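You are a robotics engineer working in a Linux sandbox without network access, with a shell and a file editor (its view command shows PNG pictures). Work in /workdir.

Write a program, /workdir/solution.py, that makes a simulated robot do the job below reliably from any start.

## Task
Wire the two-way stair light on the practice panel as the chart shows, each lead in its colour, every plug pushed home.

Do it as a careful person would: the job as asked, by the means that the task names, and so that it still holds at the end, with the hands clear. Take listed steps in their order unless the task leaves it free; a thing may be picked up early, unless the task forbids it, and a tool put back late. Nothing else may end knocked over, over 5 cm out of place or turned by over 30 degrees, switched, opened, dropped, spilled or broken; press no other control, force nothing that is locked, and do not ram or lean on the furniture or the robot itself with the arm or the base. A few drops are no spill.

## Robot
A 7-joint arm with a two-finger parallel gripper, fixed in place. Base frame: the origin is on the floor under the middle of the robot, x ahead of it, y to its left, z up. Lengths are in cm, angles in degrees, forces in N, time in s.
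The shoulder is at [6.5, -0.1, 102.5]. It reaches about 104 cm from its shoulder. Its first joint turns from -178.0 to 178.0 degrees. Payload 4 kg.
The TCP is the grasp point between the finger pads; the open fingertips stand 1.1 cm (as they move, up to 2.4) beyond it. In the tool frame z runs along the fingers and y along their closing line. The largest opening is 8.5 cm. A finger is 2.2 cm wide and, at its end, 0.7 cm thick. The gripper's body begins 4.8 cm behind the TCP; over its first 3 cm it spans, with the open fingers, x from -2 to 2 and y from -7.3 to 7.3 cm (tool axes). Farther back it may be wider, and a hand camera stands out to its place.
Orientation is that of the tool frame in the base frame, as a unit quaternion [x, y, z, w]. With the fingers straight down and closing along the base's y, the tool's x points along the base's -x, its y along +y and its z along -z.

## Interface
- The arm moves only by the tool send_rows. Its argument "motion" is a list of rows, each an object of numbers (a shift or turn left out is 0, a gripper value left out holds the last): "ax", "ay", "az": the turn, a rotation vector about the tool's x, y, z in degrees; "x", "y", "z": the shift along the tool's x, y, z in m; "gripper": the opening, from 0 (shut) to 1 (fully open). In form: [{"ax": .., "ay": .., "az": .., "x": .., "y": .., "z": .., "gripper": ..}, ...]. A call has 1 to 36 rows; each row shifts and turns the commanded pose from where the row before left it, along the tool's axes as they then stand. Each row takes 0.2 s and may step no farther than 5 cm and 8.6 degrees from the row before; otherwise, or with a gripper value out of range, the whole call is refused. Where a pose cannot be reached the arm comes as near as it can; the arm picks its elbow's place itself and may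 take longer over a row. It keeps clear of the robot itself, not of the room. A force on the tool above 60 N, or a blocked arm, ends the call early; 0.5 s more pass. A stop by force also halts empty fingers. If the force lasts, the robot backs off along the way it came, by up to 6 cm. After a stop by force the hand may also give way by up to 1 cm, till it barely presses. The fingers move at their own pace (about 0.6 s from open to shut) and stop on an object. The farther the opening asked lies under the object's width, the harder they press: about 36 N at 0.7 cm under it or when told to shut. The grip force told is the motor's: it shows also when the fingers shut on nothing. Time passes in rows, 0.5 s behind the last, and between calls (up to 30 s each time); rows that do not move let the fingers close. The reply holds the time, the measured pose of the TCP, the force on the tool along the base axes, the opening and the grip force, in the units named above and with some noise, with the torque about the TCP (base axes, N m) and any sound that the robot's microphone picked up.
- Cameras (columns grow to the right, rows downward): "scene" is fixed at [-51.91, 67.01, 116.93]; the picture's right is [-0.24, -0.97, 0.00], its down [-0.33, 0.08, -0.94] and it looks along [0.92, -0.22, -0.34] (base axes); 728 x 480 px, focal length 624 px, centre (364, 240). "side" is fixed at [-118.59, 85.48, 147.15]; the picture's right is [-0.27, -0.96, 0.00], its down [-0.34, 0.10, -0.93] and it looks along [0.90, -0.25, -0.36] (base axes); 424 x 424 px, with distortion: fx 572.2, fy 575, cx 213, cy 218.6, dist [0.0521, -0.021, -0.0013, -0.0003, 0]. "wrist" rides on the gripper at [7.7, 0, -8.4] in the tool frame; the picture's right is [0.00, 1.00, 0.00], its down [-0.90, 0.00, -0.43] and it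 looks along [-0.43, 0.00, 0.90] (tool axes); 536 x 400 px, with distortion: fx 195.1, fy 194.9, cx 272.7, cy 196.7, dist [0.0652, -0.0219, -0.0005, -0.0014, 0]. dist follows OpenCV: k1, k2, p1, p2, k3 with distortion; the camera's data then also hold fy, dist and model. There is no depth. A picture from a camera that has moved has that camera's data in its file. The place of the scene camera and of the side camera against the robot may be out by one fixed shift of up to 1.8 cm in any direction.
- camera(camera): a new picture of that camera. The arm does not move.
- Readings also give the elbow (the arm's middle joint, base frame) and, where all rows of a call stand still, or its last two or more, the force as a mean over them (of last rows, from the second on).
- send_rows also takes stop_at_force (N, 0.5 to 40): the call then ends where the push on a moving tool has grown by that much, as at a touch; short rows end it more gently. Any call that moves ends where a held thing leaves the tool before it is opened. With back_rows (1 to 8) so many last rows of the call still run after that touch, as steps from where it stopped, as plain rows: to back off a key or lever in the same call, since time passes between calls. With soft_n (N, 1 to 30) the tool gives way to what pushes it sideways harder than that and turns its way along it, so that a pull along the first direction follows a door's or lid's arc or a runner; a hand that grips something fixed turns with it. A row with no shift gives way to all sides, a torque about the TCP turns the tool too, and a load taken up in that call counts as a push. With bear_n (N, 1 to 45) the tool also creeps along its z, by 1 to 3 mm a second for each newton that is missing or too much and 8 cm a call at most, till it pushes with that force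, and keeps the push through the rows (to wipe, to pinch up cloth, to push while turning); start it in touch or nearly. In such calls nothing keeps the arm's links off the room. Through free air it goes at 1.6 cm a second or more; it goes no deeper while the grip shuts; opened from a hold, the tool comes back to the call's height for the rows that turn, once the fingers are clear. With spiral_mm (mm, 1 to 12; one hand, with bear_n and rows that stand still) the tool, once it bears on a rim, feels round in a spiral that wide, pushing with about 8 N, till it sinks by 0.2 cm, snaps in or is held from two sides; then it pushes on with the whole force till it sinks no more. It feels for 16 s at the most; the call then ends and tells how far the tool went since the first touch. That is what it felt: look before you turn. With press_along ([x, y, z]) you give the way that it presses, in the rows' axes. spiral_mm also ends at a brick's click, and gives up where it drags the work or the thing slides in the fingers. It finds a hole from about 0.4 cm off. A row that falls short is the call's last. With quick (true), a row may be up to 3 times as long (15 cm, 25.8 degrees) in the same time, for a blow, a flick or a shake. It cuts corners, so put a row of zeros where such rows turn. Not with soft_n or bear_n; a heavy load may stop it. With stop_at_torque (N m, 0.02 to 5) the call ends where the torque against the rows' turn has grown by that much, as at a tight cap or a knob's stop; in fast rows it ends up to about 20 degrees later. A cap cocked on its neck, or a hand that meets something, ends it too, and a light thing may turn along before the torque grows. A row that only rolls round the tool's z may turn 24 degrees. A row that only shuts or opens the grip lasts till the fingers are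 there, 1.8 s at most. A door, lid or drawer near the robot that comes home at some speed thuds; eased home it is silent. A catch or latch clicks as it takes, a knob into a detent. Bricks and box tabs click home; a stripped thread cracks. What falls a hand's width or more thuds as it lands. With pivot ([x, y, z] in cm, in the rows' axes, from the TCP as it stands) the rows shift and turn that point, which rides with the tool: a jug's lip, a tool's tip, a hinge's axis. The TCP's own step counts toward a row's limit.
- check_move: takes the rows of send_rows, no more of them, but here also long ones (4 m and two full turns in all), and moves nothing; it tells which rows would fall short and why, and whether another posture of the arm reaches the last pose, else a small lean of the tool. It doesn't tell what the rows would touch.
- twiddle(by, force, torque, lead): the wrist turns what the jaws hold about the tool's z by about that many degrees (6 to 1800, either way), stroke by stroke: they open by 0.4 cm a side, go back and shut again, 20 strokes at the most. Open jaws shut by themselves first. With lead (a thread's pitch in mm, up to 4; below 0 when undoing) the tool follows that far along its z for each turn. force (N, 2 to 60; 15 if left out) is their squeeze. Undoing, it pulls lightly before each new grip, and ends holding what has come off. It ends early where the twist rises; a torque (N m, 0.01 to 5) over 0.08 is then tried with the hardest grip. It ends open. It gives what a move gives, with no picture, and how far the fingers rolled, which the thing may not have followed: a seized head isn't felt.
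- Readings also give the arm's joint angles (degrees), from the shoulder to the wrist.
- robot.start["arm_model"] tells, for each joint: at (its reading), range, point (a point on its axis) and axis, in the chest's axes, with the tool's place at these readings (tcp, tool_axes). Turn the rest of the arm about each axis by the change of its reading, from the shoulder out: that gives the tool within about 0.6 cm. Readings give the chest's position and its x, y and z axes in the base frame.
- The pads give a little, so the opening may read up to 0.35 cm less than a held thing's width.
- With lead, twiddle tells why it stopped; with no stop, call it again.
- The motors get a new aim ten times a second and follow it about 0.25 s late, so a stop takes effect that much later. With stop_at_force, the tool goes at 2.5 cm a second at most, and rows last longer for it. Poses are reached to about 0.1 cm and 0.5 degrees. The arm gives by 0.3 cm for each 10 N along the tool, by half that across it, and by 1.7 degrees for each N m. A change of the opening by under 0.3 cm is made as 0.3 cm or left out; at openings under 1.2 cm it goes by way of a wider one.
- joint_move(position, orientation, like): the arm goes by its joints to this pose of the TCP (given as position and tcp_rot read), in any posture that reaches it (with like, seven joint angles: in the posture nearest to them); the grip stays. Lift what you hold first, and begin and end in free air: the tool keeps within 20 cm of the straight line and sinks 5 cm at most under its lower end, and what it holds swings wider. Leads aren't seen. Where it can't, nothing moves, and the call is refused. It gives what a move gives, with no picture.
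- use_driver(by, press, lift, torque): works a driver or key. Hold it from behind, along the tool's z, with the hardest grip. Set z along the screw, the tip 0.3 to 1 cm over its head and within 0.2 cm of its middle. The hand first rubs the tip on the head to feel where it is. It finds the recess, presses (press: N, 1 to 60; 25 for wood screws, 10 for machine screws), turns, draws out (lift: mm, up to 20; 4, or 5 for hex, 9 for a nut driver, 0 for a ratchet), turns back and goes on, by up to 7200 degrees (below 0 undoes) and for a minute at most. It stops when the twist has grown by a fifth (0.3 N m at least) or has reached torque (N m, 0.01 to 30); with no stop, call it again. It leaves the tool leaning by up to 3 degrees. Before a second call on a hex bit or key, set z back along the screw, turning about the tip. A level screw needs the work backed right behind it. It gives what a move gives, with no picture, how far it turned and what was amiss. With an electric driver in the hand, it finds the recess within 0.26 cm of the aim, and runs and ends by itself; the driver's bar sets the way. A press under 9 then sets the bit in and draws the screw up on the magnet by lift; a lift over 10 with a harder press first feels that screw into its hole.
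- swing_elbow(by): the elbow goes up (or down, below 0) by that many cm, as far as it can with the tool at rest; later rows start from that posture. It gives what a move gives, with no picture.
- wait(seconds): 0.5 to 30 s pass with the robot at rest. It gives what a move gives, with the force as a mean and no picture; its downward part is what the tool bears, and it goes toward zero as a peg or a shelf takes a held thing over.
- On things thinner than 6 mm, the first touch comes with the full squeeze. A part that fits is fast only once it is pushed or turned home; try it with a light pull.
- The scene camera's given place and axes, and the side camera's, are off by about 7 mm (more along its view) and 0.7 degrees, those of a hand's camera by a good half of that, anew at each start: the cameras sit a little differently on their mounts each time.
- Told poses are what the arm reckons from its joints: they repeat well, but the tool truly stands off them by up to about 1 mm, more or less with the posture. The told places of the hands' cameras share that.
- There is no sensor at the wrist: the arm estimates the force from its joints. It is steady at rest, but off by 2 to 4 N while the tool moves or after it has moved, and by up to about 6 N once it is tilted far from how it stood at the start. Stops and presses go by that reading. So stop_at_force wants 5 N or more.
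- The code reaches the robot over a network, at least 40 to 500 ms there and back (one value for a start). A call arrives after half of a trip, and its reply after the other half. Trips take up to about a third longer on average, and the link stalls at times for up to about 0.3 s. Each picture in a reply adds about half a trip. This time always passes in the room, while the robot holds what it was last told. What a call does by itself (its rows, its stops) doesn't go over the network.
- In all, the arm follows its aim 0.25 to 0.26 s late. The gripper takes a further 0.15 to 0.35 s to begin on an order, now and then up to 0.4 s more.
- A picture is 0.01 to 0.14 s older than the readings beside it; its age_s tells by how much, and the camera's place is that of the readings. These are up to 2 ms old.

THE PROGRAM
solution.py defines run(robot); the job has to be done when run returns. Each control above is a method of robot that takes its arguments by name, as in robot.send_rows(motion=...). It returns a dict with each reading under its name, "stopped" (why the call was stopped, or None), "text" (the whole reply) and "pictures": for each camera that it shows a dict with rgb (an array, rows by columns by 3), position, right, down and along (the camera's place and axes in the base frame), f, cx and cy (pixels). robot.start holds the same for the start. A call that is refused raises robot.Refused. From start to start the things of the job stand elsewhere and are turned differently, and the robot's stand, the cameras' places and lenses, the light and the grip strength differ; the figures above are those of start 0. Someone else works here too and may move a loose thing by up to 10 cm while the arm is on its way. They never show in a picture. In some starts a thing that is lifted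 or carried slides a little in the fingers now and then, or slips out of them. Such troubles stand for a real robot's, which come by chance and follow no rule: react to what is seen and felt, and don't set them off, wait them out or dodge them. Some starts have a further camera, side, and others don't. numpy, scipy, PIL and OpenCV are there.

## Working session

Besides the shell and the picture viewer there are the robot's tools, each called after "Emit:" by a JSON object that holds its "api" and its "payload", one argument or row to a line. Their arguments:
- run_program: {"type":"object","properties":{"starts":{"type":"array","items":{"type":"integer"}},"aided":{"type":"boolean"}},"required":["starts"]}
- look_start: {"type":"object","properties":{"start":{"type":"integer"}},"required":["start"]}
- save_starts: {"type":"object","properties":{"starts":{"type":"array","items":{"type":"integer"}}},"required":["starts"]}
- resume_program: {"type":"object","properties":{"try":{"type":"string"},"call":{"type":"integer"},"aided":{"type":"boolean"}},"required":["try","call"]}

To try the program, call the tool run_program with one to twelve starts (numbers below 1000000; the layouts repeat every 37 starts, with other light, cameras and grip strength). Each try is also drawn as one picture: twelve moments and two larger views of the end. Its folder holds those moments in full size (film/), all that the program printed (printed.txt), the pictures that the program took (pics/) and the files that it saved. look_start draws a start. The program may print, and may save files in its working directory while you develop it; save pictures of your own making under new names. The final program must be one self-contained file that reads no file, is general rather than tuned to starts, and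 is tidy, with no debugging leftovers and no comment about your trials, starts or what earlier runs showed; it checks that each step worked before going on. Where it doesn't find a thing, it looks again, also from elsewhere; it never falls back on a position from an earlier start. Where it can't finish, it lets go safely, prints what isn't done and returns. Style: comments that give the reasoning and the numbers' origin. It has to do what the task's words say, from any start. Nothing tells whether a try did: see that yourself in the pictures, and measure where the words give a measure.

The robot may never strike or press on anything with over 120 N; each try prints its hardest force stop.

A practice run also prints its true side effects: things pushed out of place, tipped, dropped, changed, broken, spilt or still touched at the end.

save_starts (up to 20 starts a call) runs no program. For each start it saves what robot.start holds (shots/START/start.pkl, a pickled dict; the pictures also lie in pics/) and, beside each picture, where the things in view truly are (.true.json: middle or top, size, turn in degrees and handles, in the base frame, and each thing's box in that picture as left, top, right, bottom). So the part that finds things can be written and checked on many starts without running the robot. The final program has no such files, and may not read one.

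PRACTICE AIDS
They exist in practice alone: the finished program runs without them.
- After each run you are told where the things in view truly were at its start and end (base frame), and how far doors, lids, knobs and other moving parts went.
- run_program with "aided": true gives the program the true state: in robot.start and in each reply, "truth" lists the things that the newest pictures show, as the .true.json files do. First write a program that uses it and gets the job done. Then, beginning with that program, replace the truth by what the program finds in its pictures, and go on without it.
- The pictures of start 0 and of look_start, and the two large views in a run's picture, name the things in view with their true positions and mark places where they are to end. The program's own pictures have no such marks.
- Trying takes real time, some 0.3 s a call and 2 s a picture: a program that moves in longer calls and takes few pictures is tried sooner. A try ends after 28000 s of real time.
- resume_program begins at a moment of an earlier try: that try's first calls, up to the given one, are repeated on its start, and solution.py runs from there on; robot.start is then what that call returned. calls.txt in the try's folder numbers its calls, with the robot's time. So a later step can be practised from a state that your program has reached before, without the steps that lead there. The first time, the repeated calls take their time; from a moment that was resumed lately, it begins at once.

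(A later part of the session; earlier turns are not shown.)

```bash
cd /workdir; cat dev/src/50_plan.py dev/src/60_job.py
```

```text
# ---------------------------------------------------------------- planning
Grasp = namedtuple("Grasp", "cost plug normal angle depth mirrored skew")
Plan = namedtuple("Plan", "grasp socket waypoints")     # waypoints: tool poses with the plug held
STAND_OFF = 6.5       # from here the hand camera sees the whole plug above the fingers
HELD = 1.3            # the opening on a plug
SHORT, LONG = 24.0, 42.0                                # the cords' lengths
# Room for the cords' arches over the panel, which the empty hand goes round.
ARCHES = np.array([[-21.0, -10.0, TABLE], [19.0, 12.0, 15.0]])


def cord_length(colour):
    return LONG if colour in ("black", "green") else SHORT


def seated_plug(socket):
    return Plug(SOCKETS[socket][2], PLACE[socket] + FRONT * UP, -UP, 1.0)


def standing_plug(socket):
    """A plug that rests on the socket's catch, 0.45 short of home."""
    return seated_plug(socket)._replace(p=seated_plug(socket).p + 0.45 * UP)


def socket_of(plug):
    """The socket that the plug's pin stands in, if any."""
    gaps = np.linalg.norm(plug.p - GRID - (FRONT + 0.4) * UP, axis=1)
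    return list(SOCKETS)[gaps.argmin()] if gaps.min() < 1.3 and plug.axis[2] < -0.9 else None


def stacked(poses):
    return Pose(np.array([pose.p for pose in poses]), np.array([pose.R for pose in poses]))


def grasp_pose(grasp):
    """The tool pose that takes a plug, coming from -normal at `angle` to the pin's direction.

    The fingers' far corner reaches `depth` past the plug's axis. The middle of their end sits
    0.25 behind the plug's middle, which keeps them 0.4 over the panel when it is home; 0.75 for
    a plug in a socket, which may stand higher than it seems. With a skew, the closing fingers
    swing the plug round by so much.
    """
    sine, cosine = np.sin(np.radians(grasp.angle)), np.cos(np.radians(grasp.angle))
    axis = grasp.plug.axis
    normal = unit(grasp.normal - axis * (grasp.normal @ axis))
    middle = grasp.plug.p - (0.75 if socket_of(grasp.plug) else 0.25) * axis
    axis = axis * np.cos(np.radians(grasp.skew)) + np.cross(normal, axis) * np.sin(np.radians(grasp.skew))
    z = cosine * axis + sine * normal
    x = (cosine * normal - sine * axis) * (-1 if grasp.mirrored else 1)
    end = middle + (grasp.depth - FINGER_HALF * abs(cosine)) * normal
    return Pose(end - FINGER_END * z, np.c_[x, np.cross(z, x), z])


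def opening_for(skew):
    """A plug that lies askew between the fingers takes 1 cm more room at 30 degrees."""
    return OPEN + abs(skew) / 30


def in_hand(plug, pose):
    """The plug in the tool frame, once the fingers have centred it."""
    flat = np.array([1.0, 0.0, 1.0])
    return plug._replace(p=(plug.p - pose.p) @ pose.R * flat, axis=unit(plug.axis @ pose.R * flat))


def tip_of(plug):
    return plug.p + TIP * plug.axis


def holding(held, tip, R):
    """The tool pose, turned as R, that has the held plug's tip at `tip`."""
    return Pose(tip - R @ tip_of(held), R)


def backed_off(pose, distance=STAND_OFF):
    return Pose(pose.p - distance * pose.R[:, 2], pose.R)


def hand_corners(poses, opening=OPEN):
    corners = box_corners(hand_boxes(opening))
    return poses.p[:, None, None] + np.einsum("nij,bkj->nbki", poses.R, corners)


def surroundings_distance(chart, points):
    """Distance from the chart and the wall, less what their places may be off by."""
    return np.minimum(chart_distance(chart, points) - 1.5, WALL - 4 - points[..., 0])


def box_gaps(poses, boxes, points):
    """Signed distances (box, pose, point) of points from boxes that ride on the tool."""
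    local = np.einsum("nji,nkj->nki", poses.R, points - poses.p[:, None]).astype(np.float32)
    return np.array([box_distance(local, *box.astype(np.float32)) for box in boxes])


class Room:
    """What the hand must not touch, and the cords and loose plugs that it had better not."""

    def __init__(self, chart, seated, clutter):
        self.chart, self.clutter = chart, clutter         # clutter: x, y, z, weight, colour
        (x0, y0, _), (x1, y1, _) = PANEL
        rim = [(x, y, 0, 0) for x in np.linspace(x0, x1, 62) for y in (y0, y1)]
        rim += [(x, y, 0, 0) for x in (x0, x1) for y in np.linspace(y0, y1, 34)]
        rim += [(*chart.p + chart.R @ [side * CHART_SIZE[0] / 2, up, 0], 1.0)
                for side in (-1, 1) for up in np.linspace(0, CHART_SIZE[1], 16)]
        plugs = [(*PLACE[socket] + z * UP, radius) for socket in seated
                 for z, radius in ((0.7, 0.95), (1.6, 0.95), (2.5, 0.95), (3.6, 0.6))]
        self.things = np.concatenate([FITTINGS + [0, 0, 0, 0.5], np.reshape(plugs, (-1, 4))])
        self.spheres = np.concatenate([rim, self.things])

    def clearance(self, poses, opening):
        """Room left round the hand; the fingertips may go near, its bulk has to stay off."""
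        boxes = hand_boxes(opening)
        spare = np.interp(-boxes[:, 1, 2], [-2.4, -1.4, 3.3, 24], [0, 0.1, 0.4, 1.5])
        corners = hand_corners(poses, opening)
        gaps = np.minimum(solid_distance(corners), surroundings_distance(self.chart, corners)).min(2)
        others = (box_gaps(poses, boxes, self.spheres[:, :3]) - self.spheres[:, 3]).min(2).T
        return (np.minimum(gaps, others) - spare).min(1)

    def plug_clearance(self, poses, held):
        points = poses.p[:, None] + np.einsum("nij,kj->nki", poses.R, along_plug(held, [-2, -0.5, 1, 2.2]))
        things = np.linalg.norm(points[:, :, None] - self.things[:, :3], axis=-1) - self.things[:, 3]
        return np.minimum(things.min(2), solid_distance(points)).min(1) - BODY_R

    def crowding(self, poses, opening, sweep=0.0, spare=None):
        """How much cord the hand meets on its last `sweep` cm; between the fingers it is worst."""
        clutter = self.clutter
        clutter = clutter[np.linalg.norm(clutter[:, None, :3] - poses.p[::8], axis=-1).min(1) < 16]
        if spare is not None:
            line = along_plug(spare, np.arange(-4.5, 3, 0.5))
            clutter = clutter[np.linalg.norm(clutter[:, None, :3] - line, axis=-1).min(1) > 1.15]
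        reach = opening / 2 + 0.7
        boxes = np.concatenate([[[(-1.1, -reach, -3), (1.1, reach, FINGER_END)]], hand_boxes(opening)[2:-1]])
        boxes[:, 0, 2] -= sweep
        touch = np.clip(0.6 - box_gaps(poses, boxes, clutter[:, :3]) / 0.8, 0, 1)
        return np.maximum(3 * touch[0], touch.max(0)) @ clutter[:, 3]


class Planner:
    """Chooses how to take a plug and the way to carry it."""

    def __init__(self, arm, room, mishaps):
        self.arm, self.room, self.mishaps = arm, room, mishaps

    def strain(self, poses):
        """A cost for poses near the joints' ends, and for those where something went wrong."""
        margin = self.arm.margin(*poses)
        cost = np.where(margin > 3, np.maximum(14 - margin, 0) / 6, np.inf)
        for mishap in self.mishaps:
            turned = np.linalg.norm(poses.R - mishap.R, axis=(1, 2))       # 0.5 is 20 degrees
            cost += 3 * np.exp(-(turned / 0.5) ** 2 - np.sum((poses.p - mishap.p) ** 2, 1) / 4)
        return cost

    def grasps(self, plug, angles, mirrored=(False,), skew=0):
        """The ways to take a plug, best first, each as deep as there is room for."""
        below = unit(-UP + plug.axis * plug.axis[2] + [0, 1e-4, 0])
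        normals = [Rotation.from_rotvec(plug.axis * a, degrees=True).apply(below)
                   for a in np.arange(-180, 180, 12)]
        grasps = [Grasp(0, plug, normal, angle, 0.55, mirror, skew)
                  for normal in normals for angle in angles for mirror in mirrored]
        poses = stacked([grasp_pose(grasp) for grasp in grasps])
        cost = np.maximum(self.strain(poses), self.strain(
            Pose(poses.p - STAND_OFF * poses.R[:, :, 2], poses.R)))
        cost[poses.R[:, 2, 2] > -0.1] = np.inf
        best = {}
        # A deeper hold resists turning better, but needs some room for errors of sight.
        for depth, room, penalty in ((0.5, 0.05, 0.9), (0.8, 0.25, 0.3), (1.1, 0.3, 0.0)):
            alive = np.nonzero(np.isfinite(cost))[0]
            if not len(alive):
                break
            poses = stacked([grasp_pose(grasps[i]._replace(depth=depth)) for i in alive])
            clearance = self.room.clearance(poses, opening_for(skew))
            crowding = self.room.crowding(poses, opening_for(skew), STAND_OFF, plug)
            for i, gap, crowd in zip(alive, clearance, crowding):
                total = cost[i] + penalty + crowd + 2 * max(0.3 - gap, 0)
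                if gap < room:
                    cost[i] = np.inf
                elif i not in best or total < best[i].cost:
                    best[i] = grasps[i]._replace(cost=total, depth=depth)
        return sorted(best.values(), key=lambda grasp: grasp.cost)

    def insertions(self, socket, grasp, headings):
        """What it costs to push a plug so held into the socket with each of these headings."""
        held = in_hand(grasp.plug, grasp_pose(grasp))
        poses = stacked([holding(held, PLACE[socket] - (TIP - FRONT) * UP, orient([h, 0, grasp.angle]))
                         for h in headings])
        cost = np.maximum(self.strain(poses), self.strain(Pose(poses.p + 4 * UP, poses.R)))
        cost += self.room.crowding(poses, OPEN, STAND_OFF, grasp.plug) / 3
        cost += 2 * np.maximum(0.33 - self.room.clearance(poses, OPEN), 0) * 5
        back = Pose(poses.p - 3 * poses.R[:, :, 2], poses.R)
        free = (self.room.clearance(poses, OPEN) > 0.15) & (self.room.clearance(back, OPEN) > 0.15)
        return np.where(free, cost, np.inf)

    def carry_cost(self, grasp, waypoints, anchor):
        """The cost of a way from the grasp on; anchor is the lead's other end, if that is fixed."""
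        start = grasp_pose(grasp)
        held = in_hand(grasp.plug, start)
        route = self.arm.route(waypoints, tip_of(held), 2.5, start)
        poses = stacked(route)
        strain = self.strain(poses).max()
        if np.isinf(strain) or self.room.clearance(poses, HELD).min() < 0.05:
            return np.inf
        if self.room.plug_clearance(poses, held)[1:-2].min(initial=1) < 0.1:
            return np.inf
        if anchor is not None:
            # The cord needs some 4 cm to turn out of the two sleeves.
            sleeves = poses.p + poses.R @ along_plug(held, SLEEVE)
            spans = np.linalg.norm(sleeves - along_plug(anchor, SLEEVE), axis=1)
            if spans.max() > max(cord_length(anchor.colour) - 4, spans[0] + 0.5):
                return np.inf
        return strain + 0.02 * len(route) + self.room.crowding(poses, HELD, 0, grasp.plug).mean() / 2

    def lifted(self, grasp):
        pose = grasp_pose(grasp)
        if socket_of(grasp.plug):
            return Pose(pose.p + 3.0 * UP, pose.R)
        return Pose(pose.p + 2.5 * UP - 1.0 * unit(pose.R[:, 2] * [1, 1, 0.5]), pose.R)

    def ways_to_socket(self, grasp, socket, heading, landing):
        """Ways to the socket through a gate before it. With a landing (its y), the lead's other
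        plug is lifted clear of the other leads and set down there, in front of the panel."""
        lifted = self.lifted(grasp)
        held = in_hand(grasp.plug, grasp_pose(grasp))
        tip, place = lifted.p + lifted.R @ tip_of(held), PLACE[socket]
        final = orient([heading, 0, grasp.angle])
        hover = [holding(held, place + z * UP, final) for z in (2.0, 0.7)]
        upright = orient([angles_of(lifted.R)[0], 0, 0])
        if socket_of(grasp.plug) == socket and landing is None:
            yield [lifted, *hover]

        def at(point, z, R):
            return holding(held, np.r_[point[:2], z], R)

        for lean in (grasp.angle, grasp.angle - 25, 10):
            R = orient([heading, 0, lean])
            if landing is not None:
                # The cord arches over, so the other plug hangs 7.5 ahead of the hand: 14 below
                # an upright plug's tip, 24 below a level one's.
                spot = np.array([np.clip(place[0], -10, 9), landing, 0])
                gate = spot - 7.5 * level(heading)
                touch = TABLE + 14 + 10 * np.sin(np.radians(grasp.angle - lean))
                halfway = at((spot + place) / 2 - 2 * level(heading), 5,
                             orient([heading, 0, (lean + 2 * grasp.angle) / 3]))
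                for first in (lifted.R, upright):
                    yield [lifted, at(tip, touch + 6.5, first), at(gate, touch + 3.5, R),
                           at(gate, touch - 3, R), halfway, *hover]
                continue
            for before, z in itertools.product((3.0, 8.0), (2.0, 6.0)):
                gate = at(place - before * level(heading), z, R)
                yield [lifted, at(tip, max(z, tip[2]), lifted.R), gate, *hover]
                if abs(tip[0] - place[0]) > 12:
                    front = [(tip[0] + place[0]) / 2, -11.0]
                    yield [lifted, at(tip, max(z, tip[2]), lifted.R), at(front, z + 2, orient([90, 0, 10])),
                           gate, *hover]

    def plans(self, plugs, sockets, anchor, landing):
        """Plans to put one of the plugs into one of the sockets, best first."""
        headings, options = np.arange(-20, 201, 10), []
        for plug in plugs:
            grasps = self.grasps(plug, (48, 56, 64, 72, 80))[:60 if socket_of(plug) else 24]
            for socket, (angle, group) in itertools.product(sockets, [
                    (a, [g for g in grasps if g.angle == a]) for a in {g.angle for g in grasps}]):
                put = self.insertions(socket, max(group, key=lambda g: g.depth), headings)
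                put += abs(headings - 90) / 70 + abs(angle - 64) / 20
                put += np.linalg.norm(PLACE[socket] - plug.p) / 15
                # From an outer socket the cord may pull the other plug round the panel's corner.
                put += 3 * (landing is not None and abs(PLACE[socket][0]) > 10)
                for grasp in group:
                    twist = wrap(headings - angles_of(grasp_pose(grasp).R)[0])
                    # A plug that is put in anew is turned, or its cord would fall as before.
                    costs = abs(twist - 70) / 15 if socket_of(plug) else abs(twist) / 90
                    costs += grasp.cost + put + 4 * max(0.85 - plug.quality, 0)
                    options += [(costs[i], grasp, socket, headings[i])
                                for i in np.argsort(costs)[:4] if np.isfinite(costs[i])]
        options.sort(key=lambda option: option[0])
        for first in range(0, min(len(options), 48), 4):
            batch = []
            for cost, grasp, socket, heading in options[first:first + 4]:
                extra, way = min(((self.carry_cost(grasp, way, anchor), way) for way in
                                  self.ways_to_socket(grasp, socket, heading, landing)), key=lambda w: w[0])
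                if np.isfinite(extra):
                    batch.append(Plan(grasp._replace(cost=cost + extra), socket, way))
            yield from sorted(batch, key=lambda plan: plan.grasp.cost)

    def free_places(self, plug, anchor, tilt):
        """Places and headings on the table from which a plug is easy to take, with their costs."""
        grid = np.mgrid[-38:39:2.0, -17:8:2.0, -180:180:15].reshape(3, -1).T
        headings = grid[:, 2:]
        axes = orient(headings * [1, 0, 0] + [0, 0, 90 - tilt])[:, :, 2]
        places = np.c_[grid[:, :2], np.full(len(grid), TABLE + max(LYING, 0.1 - TIP * axes[0, 2]))]
        line = places[:, None] + axes[:, None] * np.array([-7, -4.5, -2, 0, 2.5])[:, None]
        way = np.linalg.norm(places - plug.p, axis=1)
        good = np.all(box_distance(line, *PANEL) > ([0, 0.6, 2.5, 4, 5] if tilt else 3), 1)
        good &= (line[:, :, 1].min(1) > BENCH_FRONT + 2.5) & (way > 2.5)
        if anchor is not None:
            span = np.linalg.norm(line[:, 1] - along_plug(anchor, SLEEVE), axis=1)
            good &= span < cord_length(plug.colour) - 8
        places, headings, line = places[good], headings[good], line[good]
        turning = abs(wrap(headings[:, 0] - heading_of(plug.axis))) * np.linalg.norm(plug.axis[:2])
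        cost = way[good] / 12 + turning / 70
        # The cord may turn the plug a little when it is let go, and it lands a little off.
        for off in (-20, 20):
            R = orient(headings * [1, 0, 0] + [180 + off, 0, tilt - 24])
            cost += self.strain(Pose(places + 2 * unit(places - self.arm.shoulder) + 3 * UP, R))
        clutter = self.room.clutter
        clutter = clutter[np.linalg.norm(clutter[:, :3] - plug.p, axis=1) > 2.5]
        for k, weight in enumerate((0.05, 0.15, 0.6, 0.8, 0.3)):
            near = cKDTree(line[:, k]).sparse_distance_matrix(
                cKDTree(clutter[:, :3]), 2.8, output_type="coo_matrix")
            np.add.at(cost, near.row, weight * clutter[near.col, 3] * (2.8 - near.data))
        best = np.argsort(cost)[:1000]
        return places[best], headings[best], cost[best]

    def moves(self, plugs, anchor):
        """Plans, best first, to take a plug any way at all and lay it down more handily."""
        options = []
        for plug in plugs:
            # On a short, tethered cord a plug does not lie flat: the cord holds its rear up.
            tilt = 30 if anchor is not None and cord_length(plug.colour) == SHORT else 0
            places, headings, costs = self.free_places(plug, anchor, tilt)
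            spins = turn("Z", headings)
            laid = plug._replace(p=0.25 * UP, axis=orient([0, 0, 90 - tilt])[:, 2])
            # Far out the hand has to lean outward, whichever way the plug lies: hence the skews.
            grasps = [grasp._replace(depth=0.5) for skew in (0, -20, 20, -35, 35) for grasp in
                      self.grasps(plug, (60, 75, 90, 105, 120, 135), (False, True), skew)[:6]]
            for grasp in grasps:
                p, R = grasp_pose(grasp._replace(plug=laid, normal=-UP, skew=0))
                ends = Pose(places + spins @ p, spins @ R)
                total = (costs + self.strain(ends) + grasp.cost
                         + abs(grasp.angle - 90) / 40 + abs(grasp.skew) / 6)
                options += [(total[i], grasp, Pose(ends.p[i], ends.R[i]))
                            for i in np.argsort(total)[:20] if np.isfinite(total[i])]
        options.sort(key=lambda option: option[0])
        for cost, grasp, down in options[:200]:
            if self.room.clearance(stacked([down]), OPEN)[0] < 0.1:
                continue
            lifted = self.lifted(grasp)
            for rise in (4.0, 9.0):
                over = Pose(down.p + rise * UP, down.R)
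                up = Pose(np.r_[lifted.p[:2], max(lifted.p[2], over.p[2])], lifted.R)
                if np.isfinite(self.carry_cost(grasp, [lifted, up, over, down], anchor)):
                    yield Plan(grasp._replace(cost=cost), None, [lifted, up, over, down])
                    break


# ---------------------------------------------------------------- getting about and looking
TABLE_AREAS = [np.array([x, y, TABLE]) for x, y in ((-34, -2), (0, -12), (32, -2))]


def log(*args):
    pass


class Scout:
    """Moves the empty hand, looks, and keeps what is known of the bench."""

    def __init__(self, robot):
        self.robot, self.arm = robot, Arm(robot)
        self.mount, self.chart = np.zeros(6), None
        self.seated = []                                      # sockets whose plugs are home
        self.loose = {colour: [] for colour in COLOURS}       # loose plugs as last seen
        self.cords = {}                                       # cells of each colour in the last look
        self.clutter = np.zeros((0, 5))

    @property
    def room(self):
        return Room(self.chart, self.seated, self.clutter)

    def headroom(self, poses):
        corners = hand_corners(poses).reshape(len(poses.p), -1, 3)
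        return np.minimum(np.minimum(box_distance(corners, *ARCHES), corners[..., 2] - 4),
                          surroundings_distance(self.chart, corners) - 2).min(1)

    def raised(self, pose, height=ARCHES[1, 2] + 1):
        lowest = hand_corners(stacked([pose]))[..., 2].min()
        return Pose(pose.p + max(height - lowest, 0) * UP, pose.R)

    def above(self, pose):
        """Poses over the arches, within reach, from which to come down on a pose."""
        heading, _, lean = angles_of(pose.R)
        inward = unit((self.arm.shoulder - pose.p) * [1, 1, 0])
        eased = orient([heading, 0, np.clip(lean, 5, 25)])
        options = [self.raised(Pose(pose.p + shift * inward, R))
                   for shift in (0, 5, 10, 16, -6) for R in (pose.R, eased)]
        return [option for option in options if self.arm.margin(*option)[0] > 3][:2]

    def home(self, toward):
        """A pose high up at easy reach; joint_move may sink 5 cm from it and still be clear."""
        outward = heading_of(toward - self.arm.shoulder)
        place = np.r_[(self.arm.shoulder + 44 * level(outward))[:2], ARCHES[1, 2] + 9]
        return Pose(place, orient([outward, 0, 0]))

    def ways_to(self, goal):
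        """Ways for the empty hand: straight if that is clear, else over everything."""
        arm, room = self.arm, self.room
        ways = [[goal]] if self.headroom(stacked(arm.route([goal]))).min() > 0 else []
        ends = list(itertools.product(self.above(arm.pose), self.above(goal)))
        ways += [[up, down, goal] for up, down in ends]
        ways += [[up, self.home((up.p + down.p) / 2), down, goal] for up, down in ends]
        for way in ways:
            poses = stacked(arm.route(way, step=4.5))
            if (arm.margin(*poses)[1:].min(initial=9) > 0
                    and room.clearance(poses, OPEN)[1:].min(initial=9) > 0.1):
                yield way

    def travel(self, goal, onward=()):
        """Take the empty hand to goal, if from there it can also go on through `onward`."""
        arm = self.arm
        if self.headroom(stacked([arm.pose]))[0] > 0:
            arm.lift_elbow()
        for afresh in (arm.wound_up, True):
            if afresh and not self.unwind(goal.p):
                return False
            for way in itertools.islice(self.ways_to(goal), 3):
                route = arm.route(way, step=4.5)
                if arm.can_follow(route + list(onward)):
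                    if not arm.follow(route):
                        return True
                    log("travel stopped", arm.reading["stopped"])
                    break
            if afresh or not self.above(goal):
                return False

    def unwind(self, toward):
        """Give the joints their full travel back, high over the table."""
        arm = self.arm
        for up in self.above(arm.pose)[:1]:
            arm.follow(arm.route([up]))
        arm.follow(arm.route([self.raised(arm.pose, ARCHES[1, 2] + 6)]))
        return arm.change_posture(self.home(toward))

    def picture(self):
        return Sight(self.robot.camera(camera="wrist")["pictures"]["wrist"])

    def placed(self, sight):
        return sight.place(self.mount, self.arm.origin, self.arm.axes).analyse(self.chart)

    def look_at(self, target, count=4, closest=25, turned=0):
        """Pictures of a place from directions well apart, as near as the arm can get."""
        outward = heading_of(target - self.arm.shoulder)
        options = list(itertools.product(np.arange(-105, 106, 15) + outward + turned,
                                         (45, 57, 70, 85), closest + np.array([0, 4, 9, 15])))
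        poses = stacked([self.arm.looking(target, *option) for option in options])
        eyes = poses.p + poses.R @ CAMERA
        directions = unit(eyes - target)
        lines = target + 0.7 * UP + directions[:, None] * np.arange(2, 9)[:, None]
        usable = ((self.arm.margin(*poses) > 8) & (self.headroom(poses) > 0)
                  & (box_distance(lines, *PANEL).min(1) > 0))
        merit = np.array([-1.3 * distance - 0.06 * abs(heading - outward - turned)
                          for heading, _, distance in options])
        apart, sights = np.full(len(options), 50.0), []
        for _ in range(count + 4):
            if len(sights) == count or not usable.any():
                break
            way = np.linalg.norm(poses.p - self.arm.pose.p, axis=1)
            i = np.where(usable, merit + apart - 0.1 * way, -np.inf).argmax()
            usable &= angle_between(directions, directions[i]) > 12
            if self.travel(Pose(poses.p[i], poses.R[i])):
                sights.append(self.picture())
                apart = np.minimum(apart, angle_between(directions, directions[i]))
        return sights

    def take_in(self, sights, colours, centre, radius):
        """Bring the clutter, and the loose plugs of these colours, up to date round a place."""
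        def within(points):
            return np.linalg.norm((points - centre)[:, :2], axis=1) < radius

        def covered(points):
            return (np.sum([sight.shows(points) for sight in sights], 0) >= 2) & within(points)

        low, high = np.r_[centre[:2] - radius, TABLE + 0.4], np.r_[centre[:2] + radius, 19]
        clutter = [self.clutter[~covered(self.clutter[:, :3])]] if len(self.clutter) else []
        found = []
        for colour in COLOURS:
            cells, thickness, views = carve(sights, colour, low, high)
            keep = (within(cells) & (cells[:, 1] > BENCH_FRONT - 3)
                    & (chart_distance(self.chart, cells) > 1))
            cells, thickness, views = cells[keep], thickness[keep], views[keep]
            self.cords[colour] = cells[views >= 2]
            clutter.append(lumps(cells, thickness, views, colour))
            if colour in colours:
                fixed = [seated_plug(socket) for socket in self.seated] + found
                low_down = cells[:, 2] < 9
                plugs = find_plugs(sights, colour, cells[low_down], thickness[low_down], fixed)
                self.loose[colour] = plugs + [plug for plug in self.loose[colour]
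                                              if not covered(plug.p[None])[0]]
                found += plugs
        self.clutter = np.concatenate(clutter)
        return found

    def survey(self, colour, target, turned):
        sights = [self.placed(sight) for sight in self.look_at(target, turned=turned)]
        return sights, self.take_in(sights, [colour], target, 26) if len(sights) > 1 else []

    def sight_panel(self):
        """The panel's rough place, from the first pictures or else by looking round."""
        views = [View(picture) for picture in self.robot.start["pictures"].values()]
        matches = [match_panel(view) for view in views]
        for heading in (0, 45, -45, 90, -90):
            if max(match.score for match in matches) >= FOUND:
                break
            # No farther out and no lower than the hand stands at the start.
            place = SHOULDER + 40 * level(heading) + 10 * UP
            self.arm.change_posture(Pose(place, orient([heading, 0, 25])))
            views.append(self.picture())
            matches.append(match_panel(views[-1]))
        best = max(matches, key=lambda match: match.score)
        if best.score < FOUND:
            raise Trouble("the panel is not to be seen")
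        for view, match in zip(views, matches):
            match = match if match.score >= FOUND else best
            view.place(np.zeros(6), match.origin, turn("Z", match.heading))
        self.arm.set_frame(best.origin, best.heading)
        self.chart = find_chart(views)
        return best

    def map_bench(self):
        """Find the panel, measure it from close by, and find the leads round it."""
        rough = self.sight_panel()
        self.arm.grip(OPEN)
        self.unwind(np.zeros(3))
        sights = []
        for turned in (0, 7, -5):
            sights += self.look_at(np.array([-1.0, -2.0, 0.0]), 4, 30, turned)
            for area in TABLE_AREAS[::2]:
                sights += self.look_at(area, 3, 32, turned)
            fit = calibrate(sights, rough.origin, rough.heading)
            if fit is not None:
                break
        else:
            raise Trouble("the hand camera's views of the sockets do not agree")
        self.mount, origin, heading = fit
        self.arm.set_frame(origin, heading)
        sights = [sight.place(self.mount, origin, self.arm.axes) for sight in sights[-10:]]
        self.chart = find_chart(sights)
        self.take_in([self.placed(sight) for sight in sights], COLOURS, np.zeros(3), 58)

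    def inspect(self):
        """Look the panel over, and strike off the sockets that have lost their plugs."""
        sights = [self.placed(sight) for sight in self.look_at(np.array([0.0, 0.0, 2.0]), 5, 27)]
        if len(sights) < 2:
            raise Trouble("the panel cannot be looked over")
        self.take_in(sights, [], np.zeros(3), 26)
        self.seated = [socket for socket in self.seated if not missing(sights, seated_plug(socket))]
        log("inspected", len(self.seated))
```

```bash
cd /workdir; cat dev/rec.py; cat lg.sh push.sh; sh lg.sh 018_start12 270 295
```

```text
# ================= development harness =================
import pickle, time, traceback
np.set_printoptions(precision=2, suppress=True, linewidth=200)
OUT=open('out.txt','w'); T0=time.time()
def P(*a): print(*a,file=OUT,flush=True)
class Rec:
    def __init__(s,robot):
        s._r=robot; s.start=robot.start; s.Refused=robot.Refused; s.n=0; s.f=open('rec.pkl','wb'); s.dump('start',{},robot.start); s.truth=robot.start.get('truth')
    def dump(s,name,kw,rep):
        r=dict(rep)
        if r.get('pictures'): r['pictures']={c:{**p,'rgb':cv2.imencode('.png',p['rgb'])[1]} for c,p in r['pictures'].items()}
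        pickle.dump((name,kw,r),s.f); s.f.flush()
    def __getattr__(s,name):
        def call(**kw):
            s.n+=1
            try: rep=getattr(s._r,name)(**kw)
            except s.Refused as e:
                P('  #%d'%s.n,name,'REFUSED',e); s.dump(name,kw,{'refused':str(e)}); raise
            s.dump(name,kw,rep); s.truth=rep.get('truth',s.truth)
            if 'position' in rep:
                extra=[l for l in rep['text'].splitlines() if 'heard' in l or 'since the' in l]
                P('  #%d'%s.n,name[:5],len(kw.get('motion',[])),{k:v for k,v in kw.items() if k in('bear_n','stop_at_force')} or '','t',rep['t'],'p',rep['position'],'F',rep['contact_force'],'w',rep['grip_width'],'q',[round(v) for v in rep['joint angles']],*extra,(rep['stopped'] or '')[:90])
            elif name=='check_move': P('  #%d'%s.n,'check',rep['text'][:200])
            else: P('  #%d'%s.n,name,kw,'real %.0f'%(time.time()-T0))
            return rep
        return call
def fmt(x):
    if isinstance(x,Plug): return '%s%s%s q%.2f'%(x.colour[0],x.p.round(1),x.axis,x.quality)
    if isinstance(x,Plan):
        g=x.grasp; return 'c%.1f %s a%d d%.1f m%d pick%s -> %s %s %s n%d'%(g.cost,fmt(g.plug),g.angle,g.depth,g.mirrored+abs(g.skew),angles_of(grasp_pose(g).R).round(),x.socket,x.waypoints[-1].p.round(1),angles_of(x.waypoints[-1].R).round(),len(x.waypoints))
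    if isinstance(x,list): return '['+' | '.join(fmt(y) for y in x)+']'
    if isinstance(x,float): return '%.2f'%x
    return str(x)
REC=[None]
def log(*a): P('@%d %.0fs'%(REC[0].n if REC[0] else 0,time.time()-T0),*[fmt(x) for x in a])
_take_in=Scout.take_in
def take_in(self,sights,colours,centre,radius):
    if REC[0]:
        pickle.dump(dict(views=[dict(rgb=cv2.imencode('.png',v.rgb)[1],focal=v.focal,centre=v.centre,dist=v.dist,told=tuple(v.told),p=v.p,R=v.R) for v in sights],colours=colours,centre=centre,radius=radius,seated=self.seated,chart=tuple(self.chart),origin=self.arm.origin,axes=self.arm.axes,mount=self.mount,clutter=self.clutter,loose={c:[tuple(p) for p in l] for c,l in self.loose.items()},reading={k:v for k,v in self.arm.reading.items() if k not in('pictures',)}),open('look%03d.pkl'%REC[0].n,'wb'))
    r=_take_in(self,sights,colours,centre,radius)
    if radius>50: log('all',r)
    return r
Scout.take_in=take_in
_run=run
def run(robot):
    REC[0]=Rec(robot)
    try: _run(REC[0])
    except Exception: P(traceback.format_exc()); print('CRASH')
#!/bin/bash
# lg.sh run from to [pattern to drop]
awk -v a=${2:-0} -v b=${3:-9999} '/^@/{n=substr($1,2)+0; if(n>=a&&n<=b)print} /^Trace|Error/{print}' /workdir/runs/$1/out.txt | grep -v "${4:-refit\|gripped}" | sed -E 's/ +/ /g; s/\[ /[/g; s/ \]/]/g; s/^(@[0-9]+) [0-9]+s/\1/; s/; the commanded.*//; s/the arm was stopped: stopped //; s/-0\. /0 /g; s/\. / /g; s/\.\]/]/g' | cut -c1-${W:-210}
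for r in runs/$1*; do echo $r; awk '/^@.* plan /{n=$1} /lowered/{printf "\n %s L%s ", $1, $4} /spiral/{printf "S "} /pushed/{gsub(/[\[\]]/," "); printf "(%.0f %.2f%s) ", $6,$7, ($0~/snap/?"*":"")} /^@.* trouble/{printf "TROUBLE %s %s %s", $4,$6,$7}' $r/out.txt | awk -v all=$2 'all || /TROUBLE/ || !/\*/ || gsub(/\(/,"(")>5'; done | cut -c1-190
@274 lowered 0.52 [-2.69 -0.85 9.1]
@275 spiral [-0.11 0.08 -1.04] stopped in row 10: it sank and bears again, or is held from two sides
@276 pushed [0.71 -3.11 13.1] 1.05 
@277 pushed [0.64 -0.64 19.1] 1.12 
@278 pushed [-0.5 -0.78 26.4] 1.17 
@279 pushed [-0.64 -3.04 32] 1.18 
@280 pushed [-0.07 1.48 32.1] 1.46 
@281 pushed [-0.85 0.28 40.5] 1.63 heard: snap
@282 eased [-0.42 5.94 5.3]
```

```bash
cd /workdir; grep -n -E "#(27[0-9]|28[0-9]|29[0-3]) |^@(27[0-9]|28[0-9])" runs/018_start12/out.txt | cut -c1-220; cat dev/resume.py
```

```text
318:  #270 send_ 3  t 613.3 p [26.88, 37.65, 78.16] F [0.5, -0.6, -0.9] w 2.83 q [66, 44, -9, 101, 29, 49, 37] 
319:  #271 send_ 3 {'stop_at_force': 10} t 614.7 p [26.99, 37.2, 76.73] F [0.2, 0.4, -0.3] w 2.83 q [66, 45, -8, 102, 30, 47, 36] 
320:  #272 send_ 1  t 616.4 p [27.0, 37.28, 76.82] F [0.3, 0.1, -1.0] w 1.27 q [66, 45, -8, 102, 30, 47, 36] 
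321:@272 387s gripped 1.27 [-0.06 -0.04  0.03]
322:  #273 send_ 32  t 623.9 p [41.34, 38.76, 82.49] F [-0.8, 0.5, 2.7] w 1.27 q [34, 63, 24, 125, -116, 94, 175] 
323:  #274 send_ 11 {'stop_at_force': 8} t 626.9 p [41.44, 38.84, 81.32] F [-2.5, 1.3, 9.1] w 1.27 q [36, 66, 26, 124, -117, 97, 175] 
324:@274 405s lowered 0.52 [-2.69 -0.85  9.1 ]
325:  #275 send_ 10 {'bear_n': 10} t 631.3 p [41.4, 38.82, 80.78] F [-0.4, 0.8, 4.2] w 1.27 q [36, 67, 26, 124, -119, 98, 176] the tool went since the first touch: [-0.06, -0.01, -0.56] stopped in row 10: it sank and bea
326:@275 412s spiral [-0.11  0.08 -1.04] stopped in row 10: it sank and bears again, or is held from two sides; the commanded pose is now the measured one
327:  #276 send_ 4  t 633.0 p [41.39, 38.78, 80.74] F [-2.5, -2.2, 15.8] w 1.27 q [38, 69, 29, 124, -120, 102, 175] 
328:@276 414s pushed [ 0.71 -3.11 13.1 ] 1.05 
329:  #277 send_ 3  t 634.4 p [41.37, 38.78, 80.65] F [-0.8, -0.4, 21.8] w 1.27 q [38, 70, 29, 124, -120, 103, 176] 
330:@277 416s pushed [ 0.64 -0.64 19.1 ] 1.12 
331:  #278 send_ 3  t 635.9 p [41.35, 38.75, 80.58] F [-1.7, 0.3, 29.1] w 1.27 q [39, 70, 30, 124, -120, 104, 175] 
332:@278 417s pushed [-0.5  -0.78 26.4 ] 1.17 
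333:  #279 send_ 2  t 637.1 p [41.35, 38.75, 80.55] F [-3.4, -1.2, 34.7] w 1.27 q [39, 71, 30, 124, -121, 105, 176] 
334:@279 418s pushed [-0.64 -3.04 32.  ] 1.18 
335:  #280 send_ 3  t 638.5 p [41.36, 38.79, 80.25] F [0.2, 1.6, 34.8] w 1.27 q [39, 72, 31, 123, -122, 107, 176] 
336:@280 420s pushed [-0.07  1.48 32.1 ] 1.46 
337:  #281 send_ 4  t 640.2 p [41.36, 38.82, 80.07] F [-1.2, 1.3, 43.2] w 1.27 q [40, 73, 31, 123, -122, 108, 175] heard: snap 
338:@281 423s pushed [-0.85  0.28 40.5 ] 1.63 heard: snap
339:  #282 send_ 12  t 643.5 p [41.36, 38.89, 80.13] F [3.1, 5.0, 8.0] w 1.27 q [41, 71, 32, 124, -122, 106, 174] 
340:@282 430s eased [-0.42  5.94  5.3 ]
341:  #283 send_ 8  t 645.9 p [41.32, 38.71, 80.61] F [6.3, 21.0, -23.6] w 1.27 q [43, 66, 34, 126, -120, 98, 170] 
342:  #284 send_ 1  t 648.1 p [41.1, 38.64, 83.68] F [-1.2, 0.6, 3.3] w 2.75 q [42, 65, 34, 127, -119, 103, 171] 
343:  #285 send_ 4  t 649.8 p [40.49, 32.43, 85.67] F [-1.0, 1.2, 1.0] w 2.75 q [37, 66, 44, 131, -109, 113, 176] 
344:  #286 check every row is in reach
345:  #287 send_ 15  t 654.7 p [34.85, 33.26, 91.74] F [0.4, -1.2, 0.5] w 2.79 q [104, 46, 92, 116, -63, 66, 61] 
346:  #288 camera {'camera': 'wrist'} real 441
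347:  #289 swing 0  t 657.7 p [34.87, 33.28, 91.76] F [-0.2, 0.1, -0.4] w 2.79 q [88, 22, 52, 116, -33, 39, 32] 
348:  #290 check every row is in reach
349:  #291 send_ 10  t 661.7 p [45.47, 21.84, 86.35] F [-0.7, 1.5, 2.5] w 2.75 q [-7, 48, -6, 100, -50, 68, 145] 
350:  #292 camera {'camera': 'wrist'} real 445
351:  #293 check every row is in reach
def run(robot):
    REC[0]=rb=Rec(robot); job=Job(rb); arm=job.arm
    job.map_bench()
    Y=job.loose['yellow']
    for k in range(2):
        a=max(Y,key=lambda p:p.p[0]*(1-2*k)); b=min([p for p in Y if p is not a],key=lambda p:np.linalg.norm(p.p-a.p))
        mid=a._replace(p=(a.p+b.p)/2); g=Grasp(0,mid,-UP,80,0.4,False,0); pose=grasp_pose(g)
        if not job.travel(backed_off(pose)): continue
        arm.grip(7); arm.move([backed_off(pose,-0.2)]); arm.grip(2.3); log('squeezed',arm.opening); arm.grip(4); arm.move([backed_off(pose)]); arm.grip(OPEN)
    job.leads=job.leads[3:5]
    job.inspect=lambda:None
    try: job.wire()
    except Exception: P(traceback.format_exc()); print('CRASH')
```

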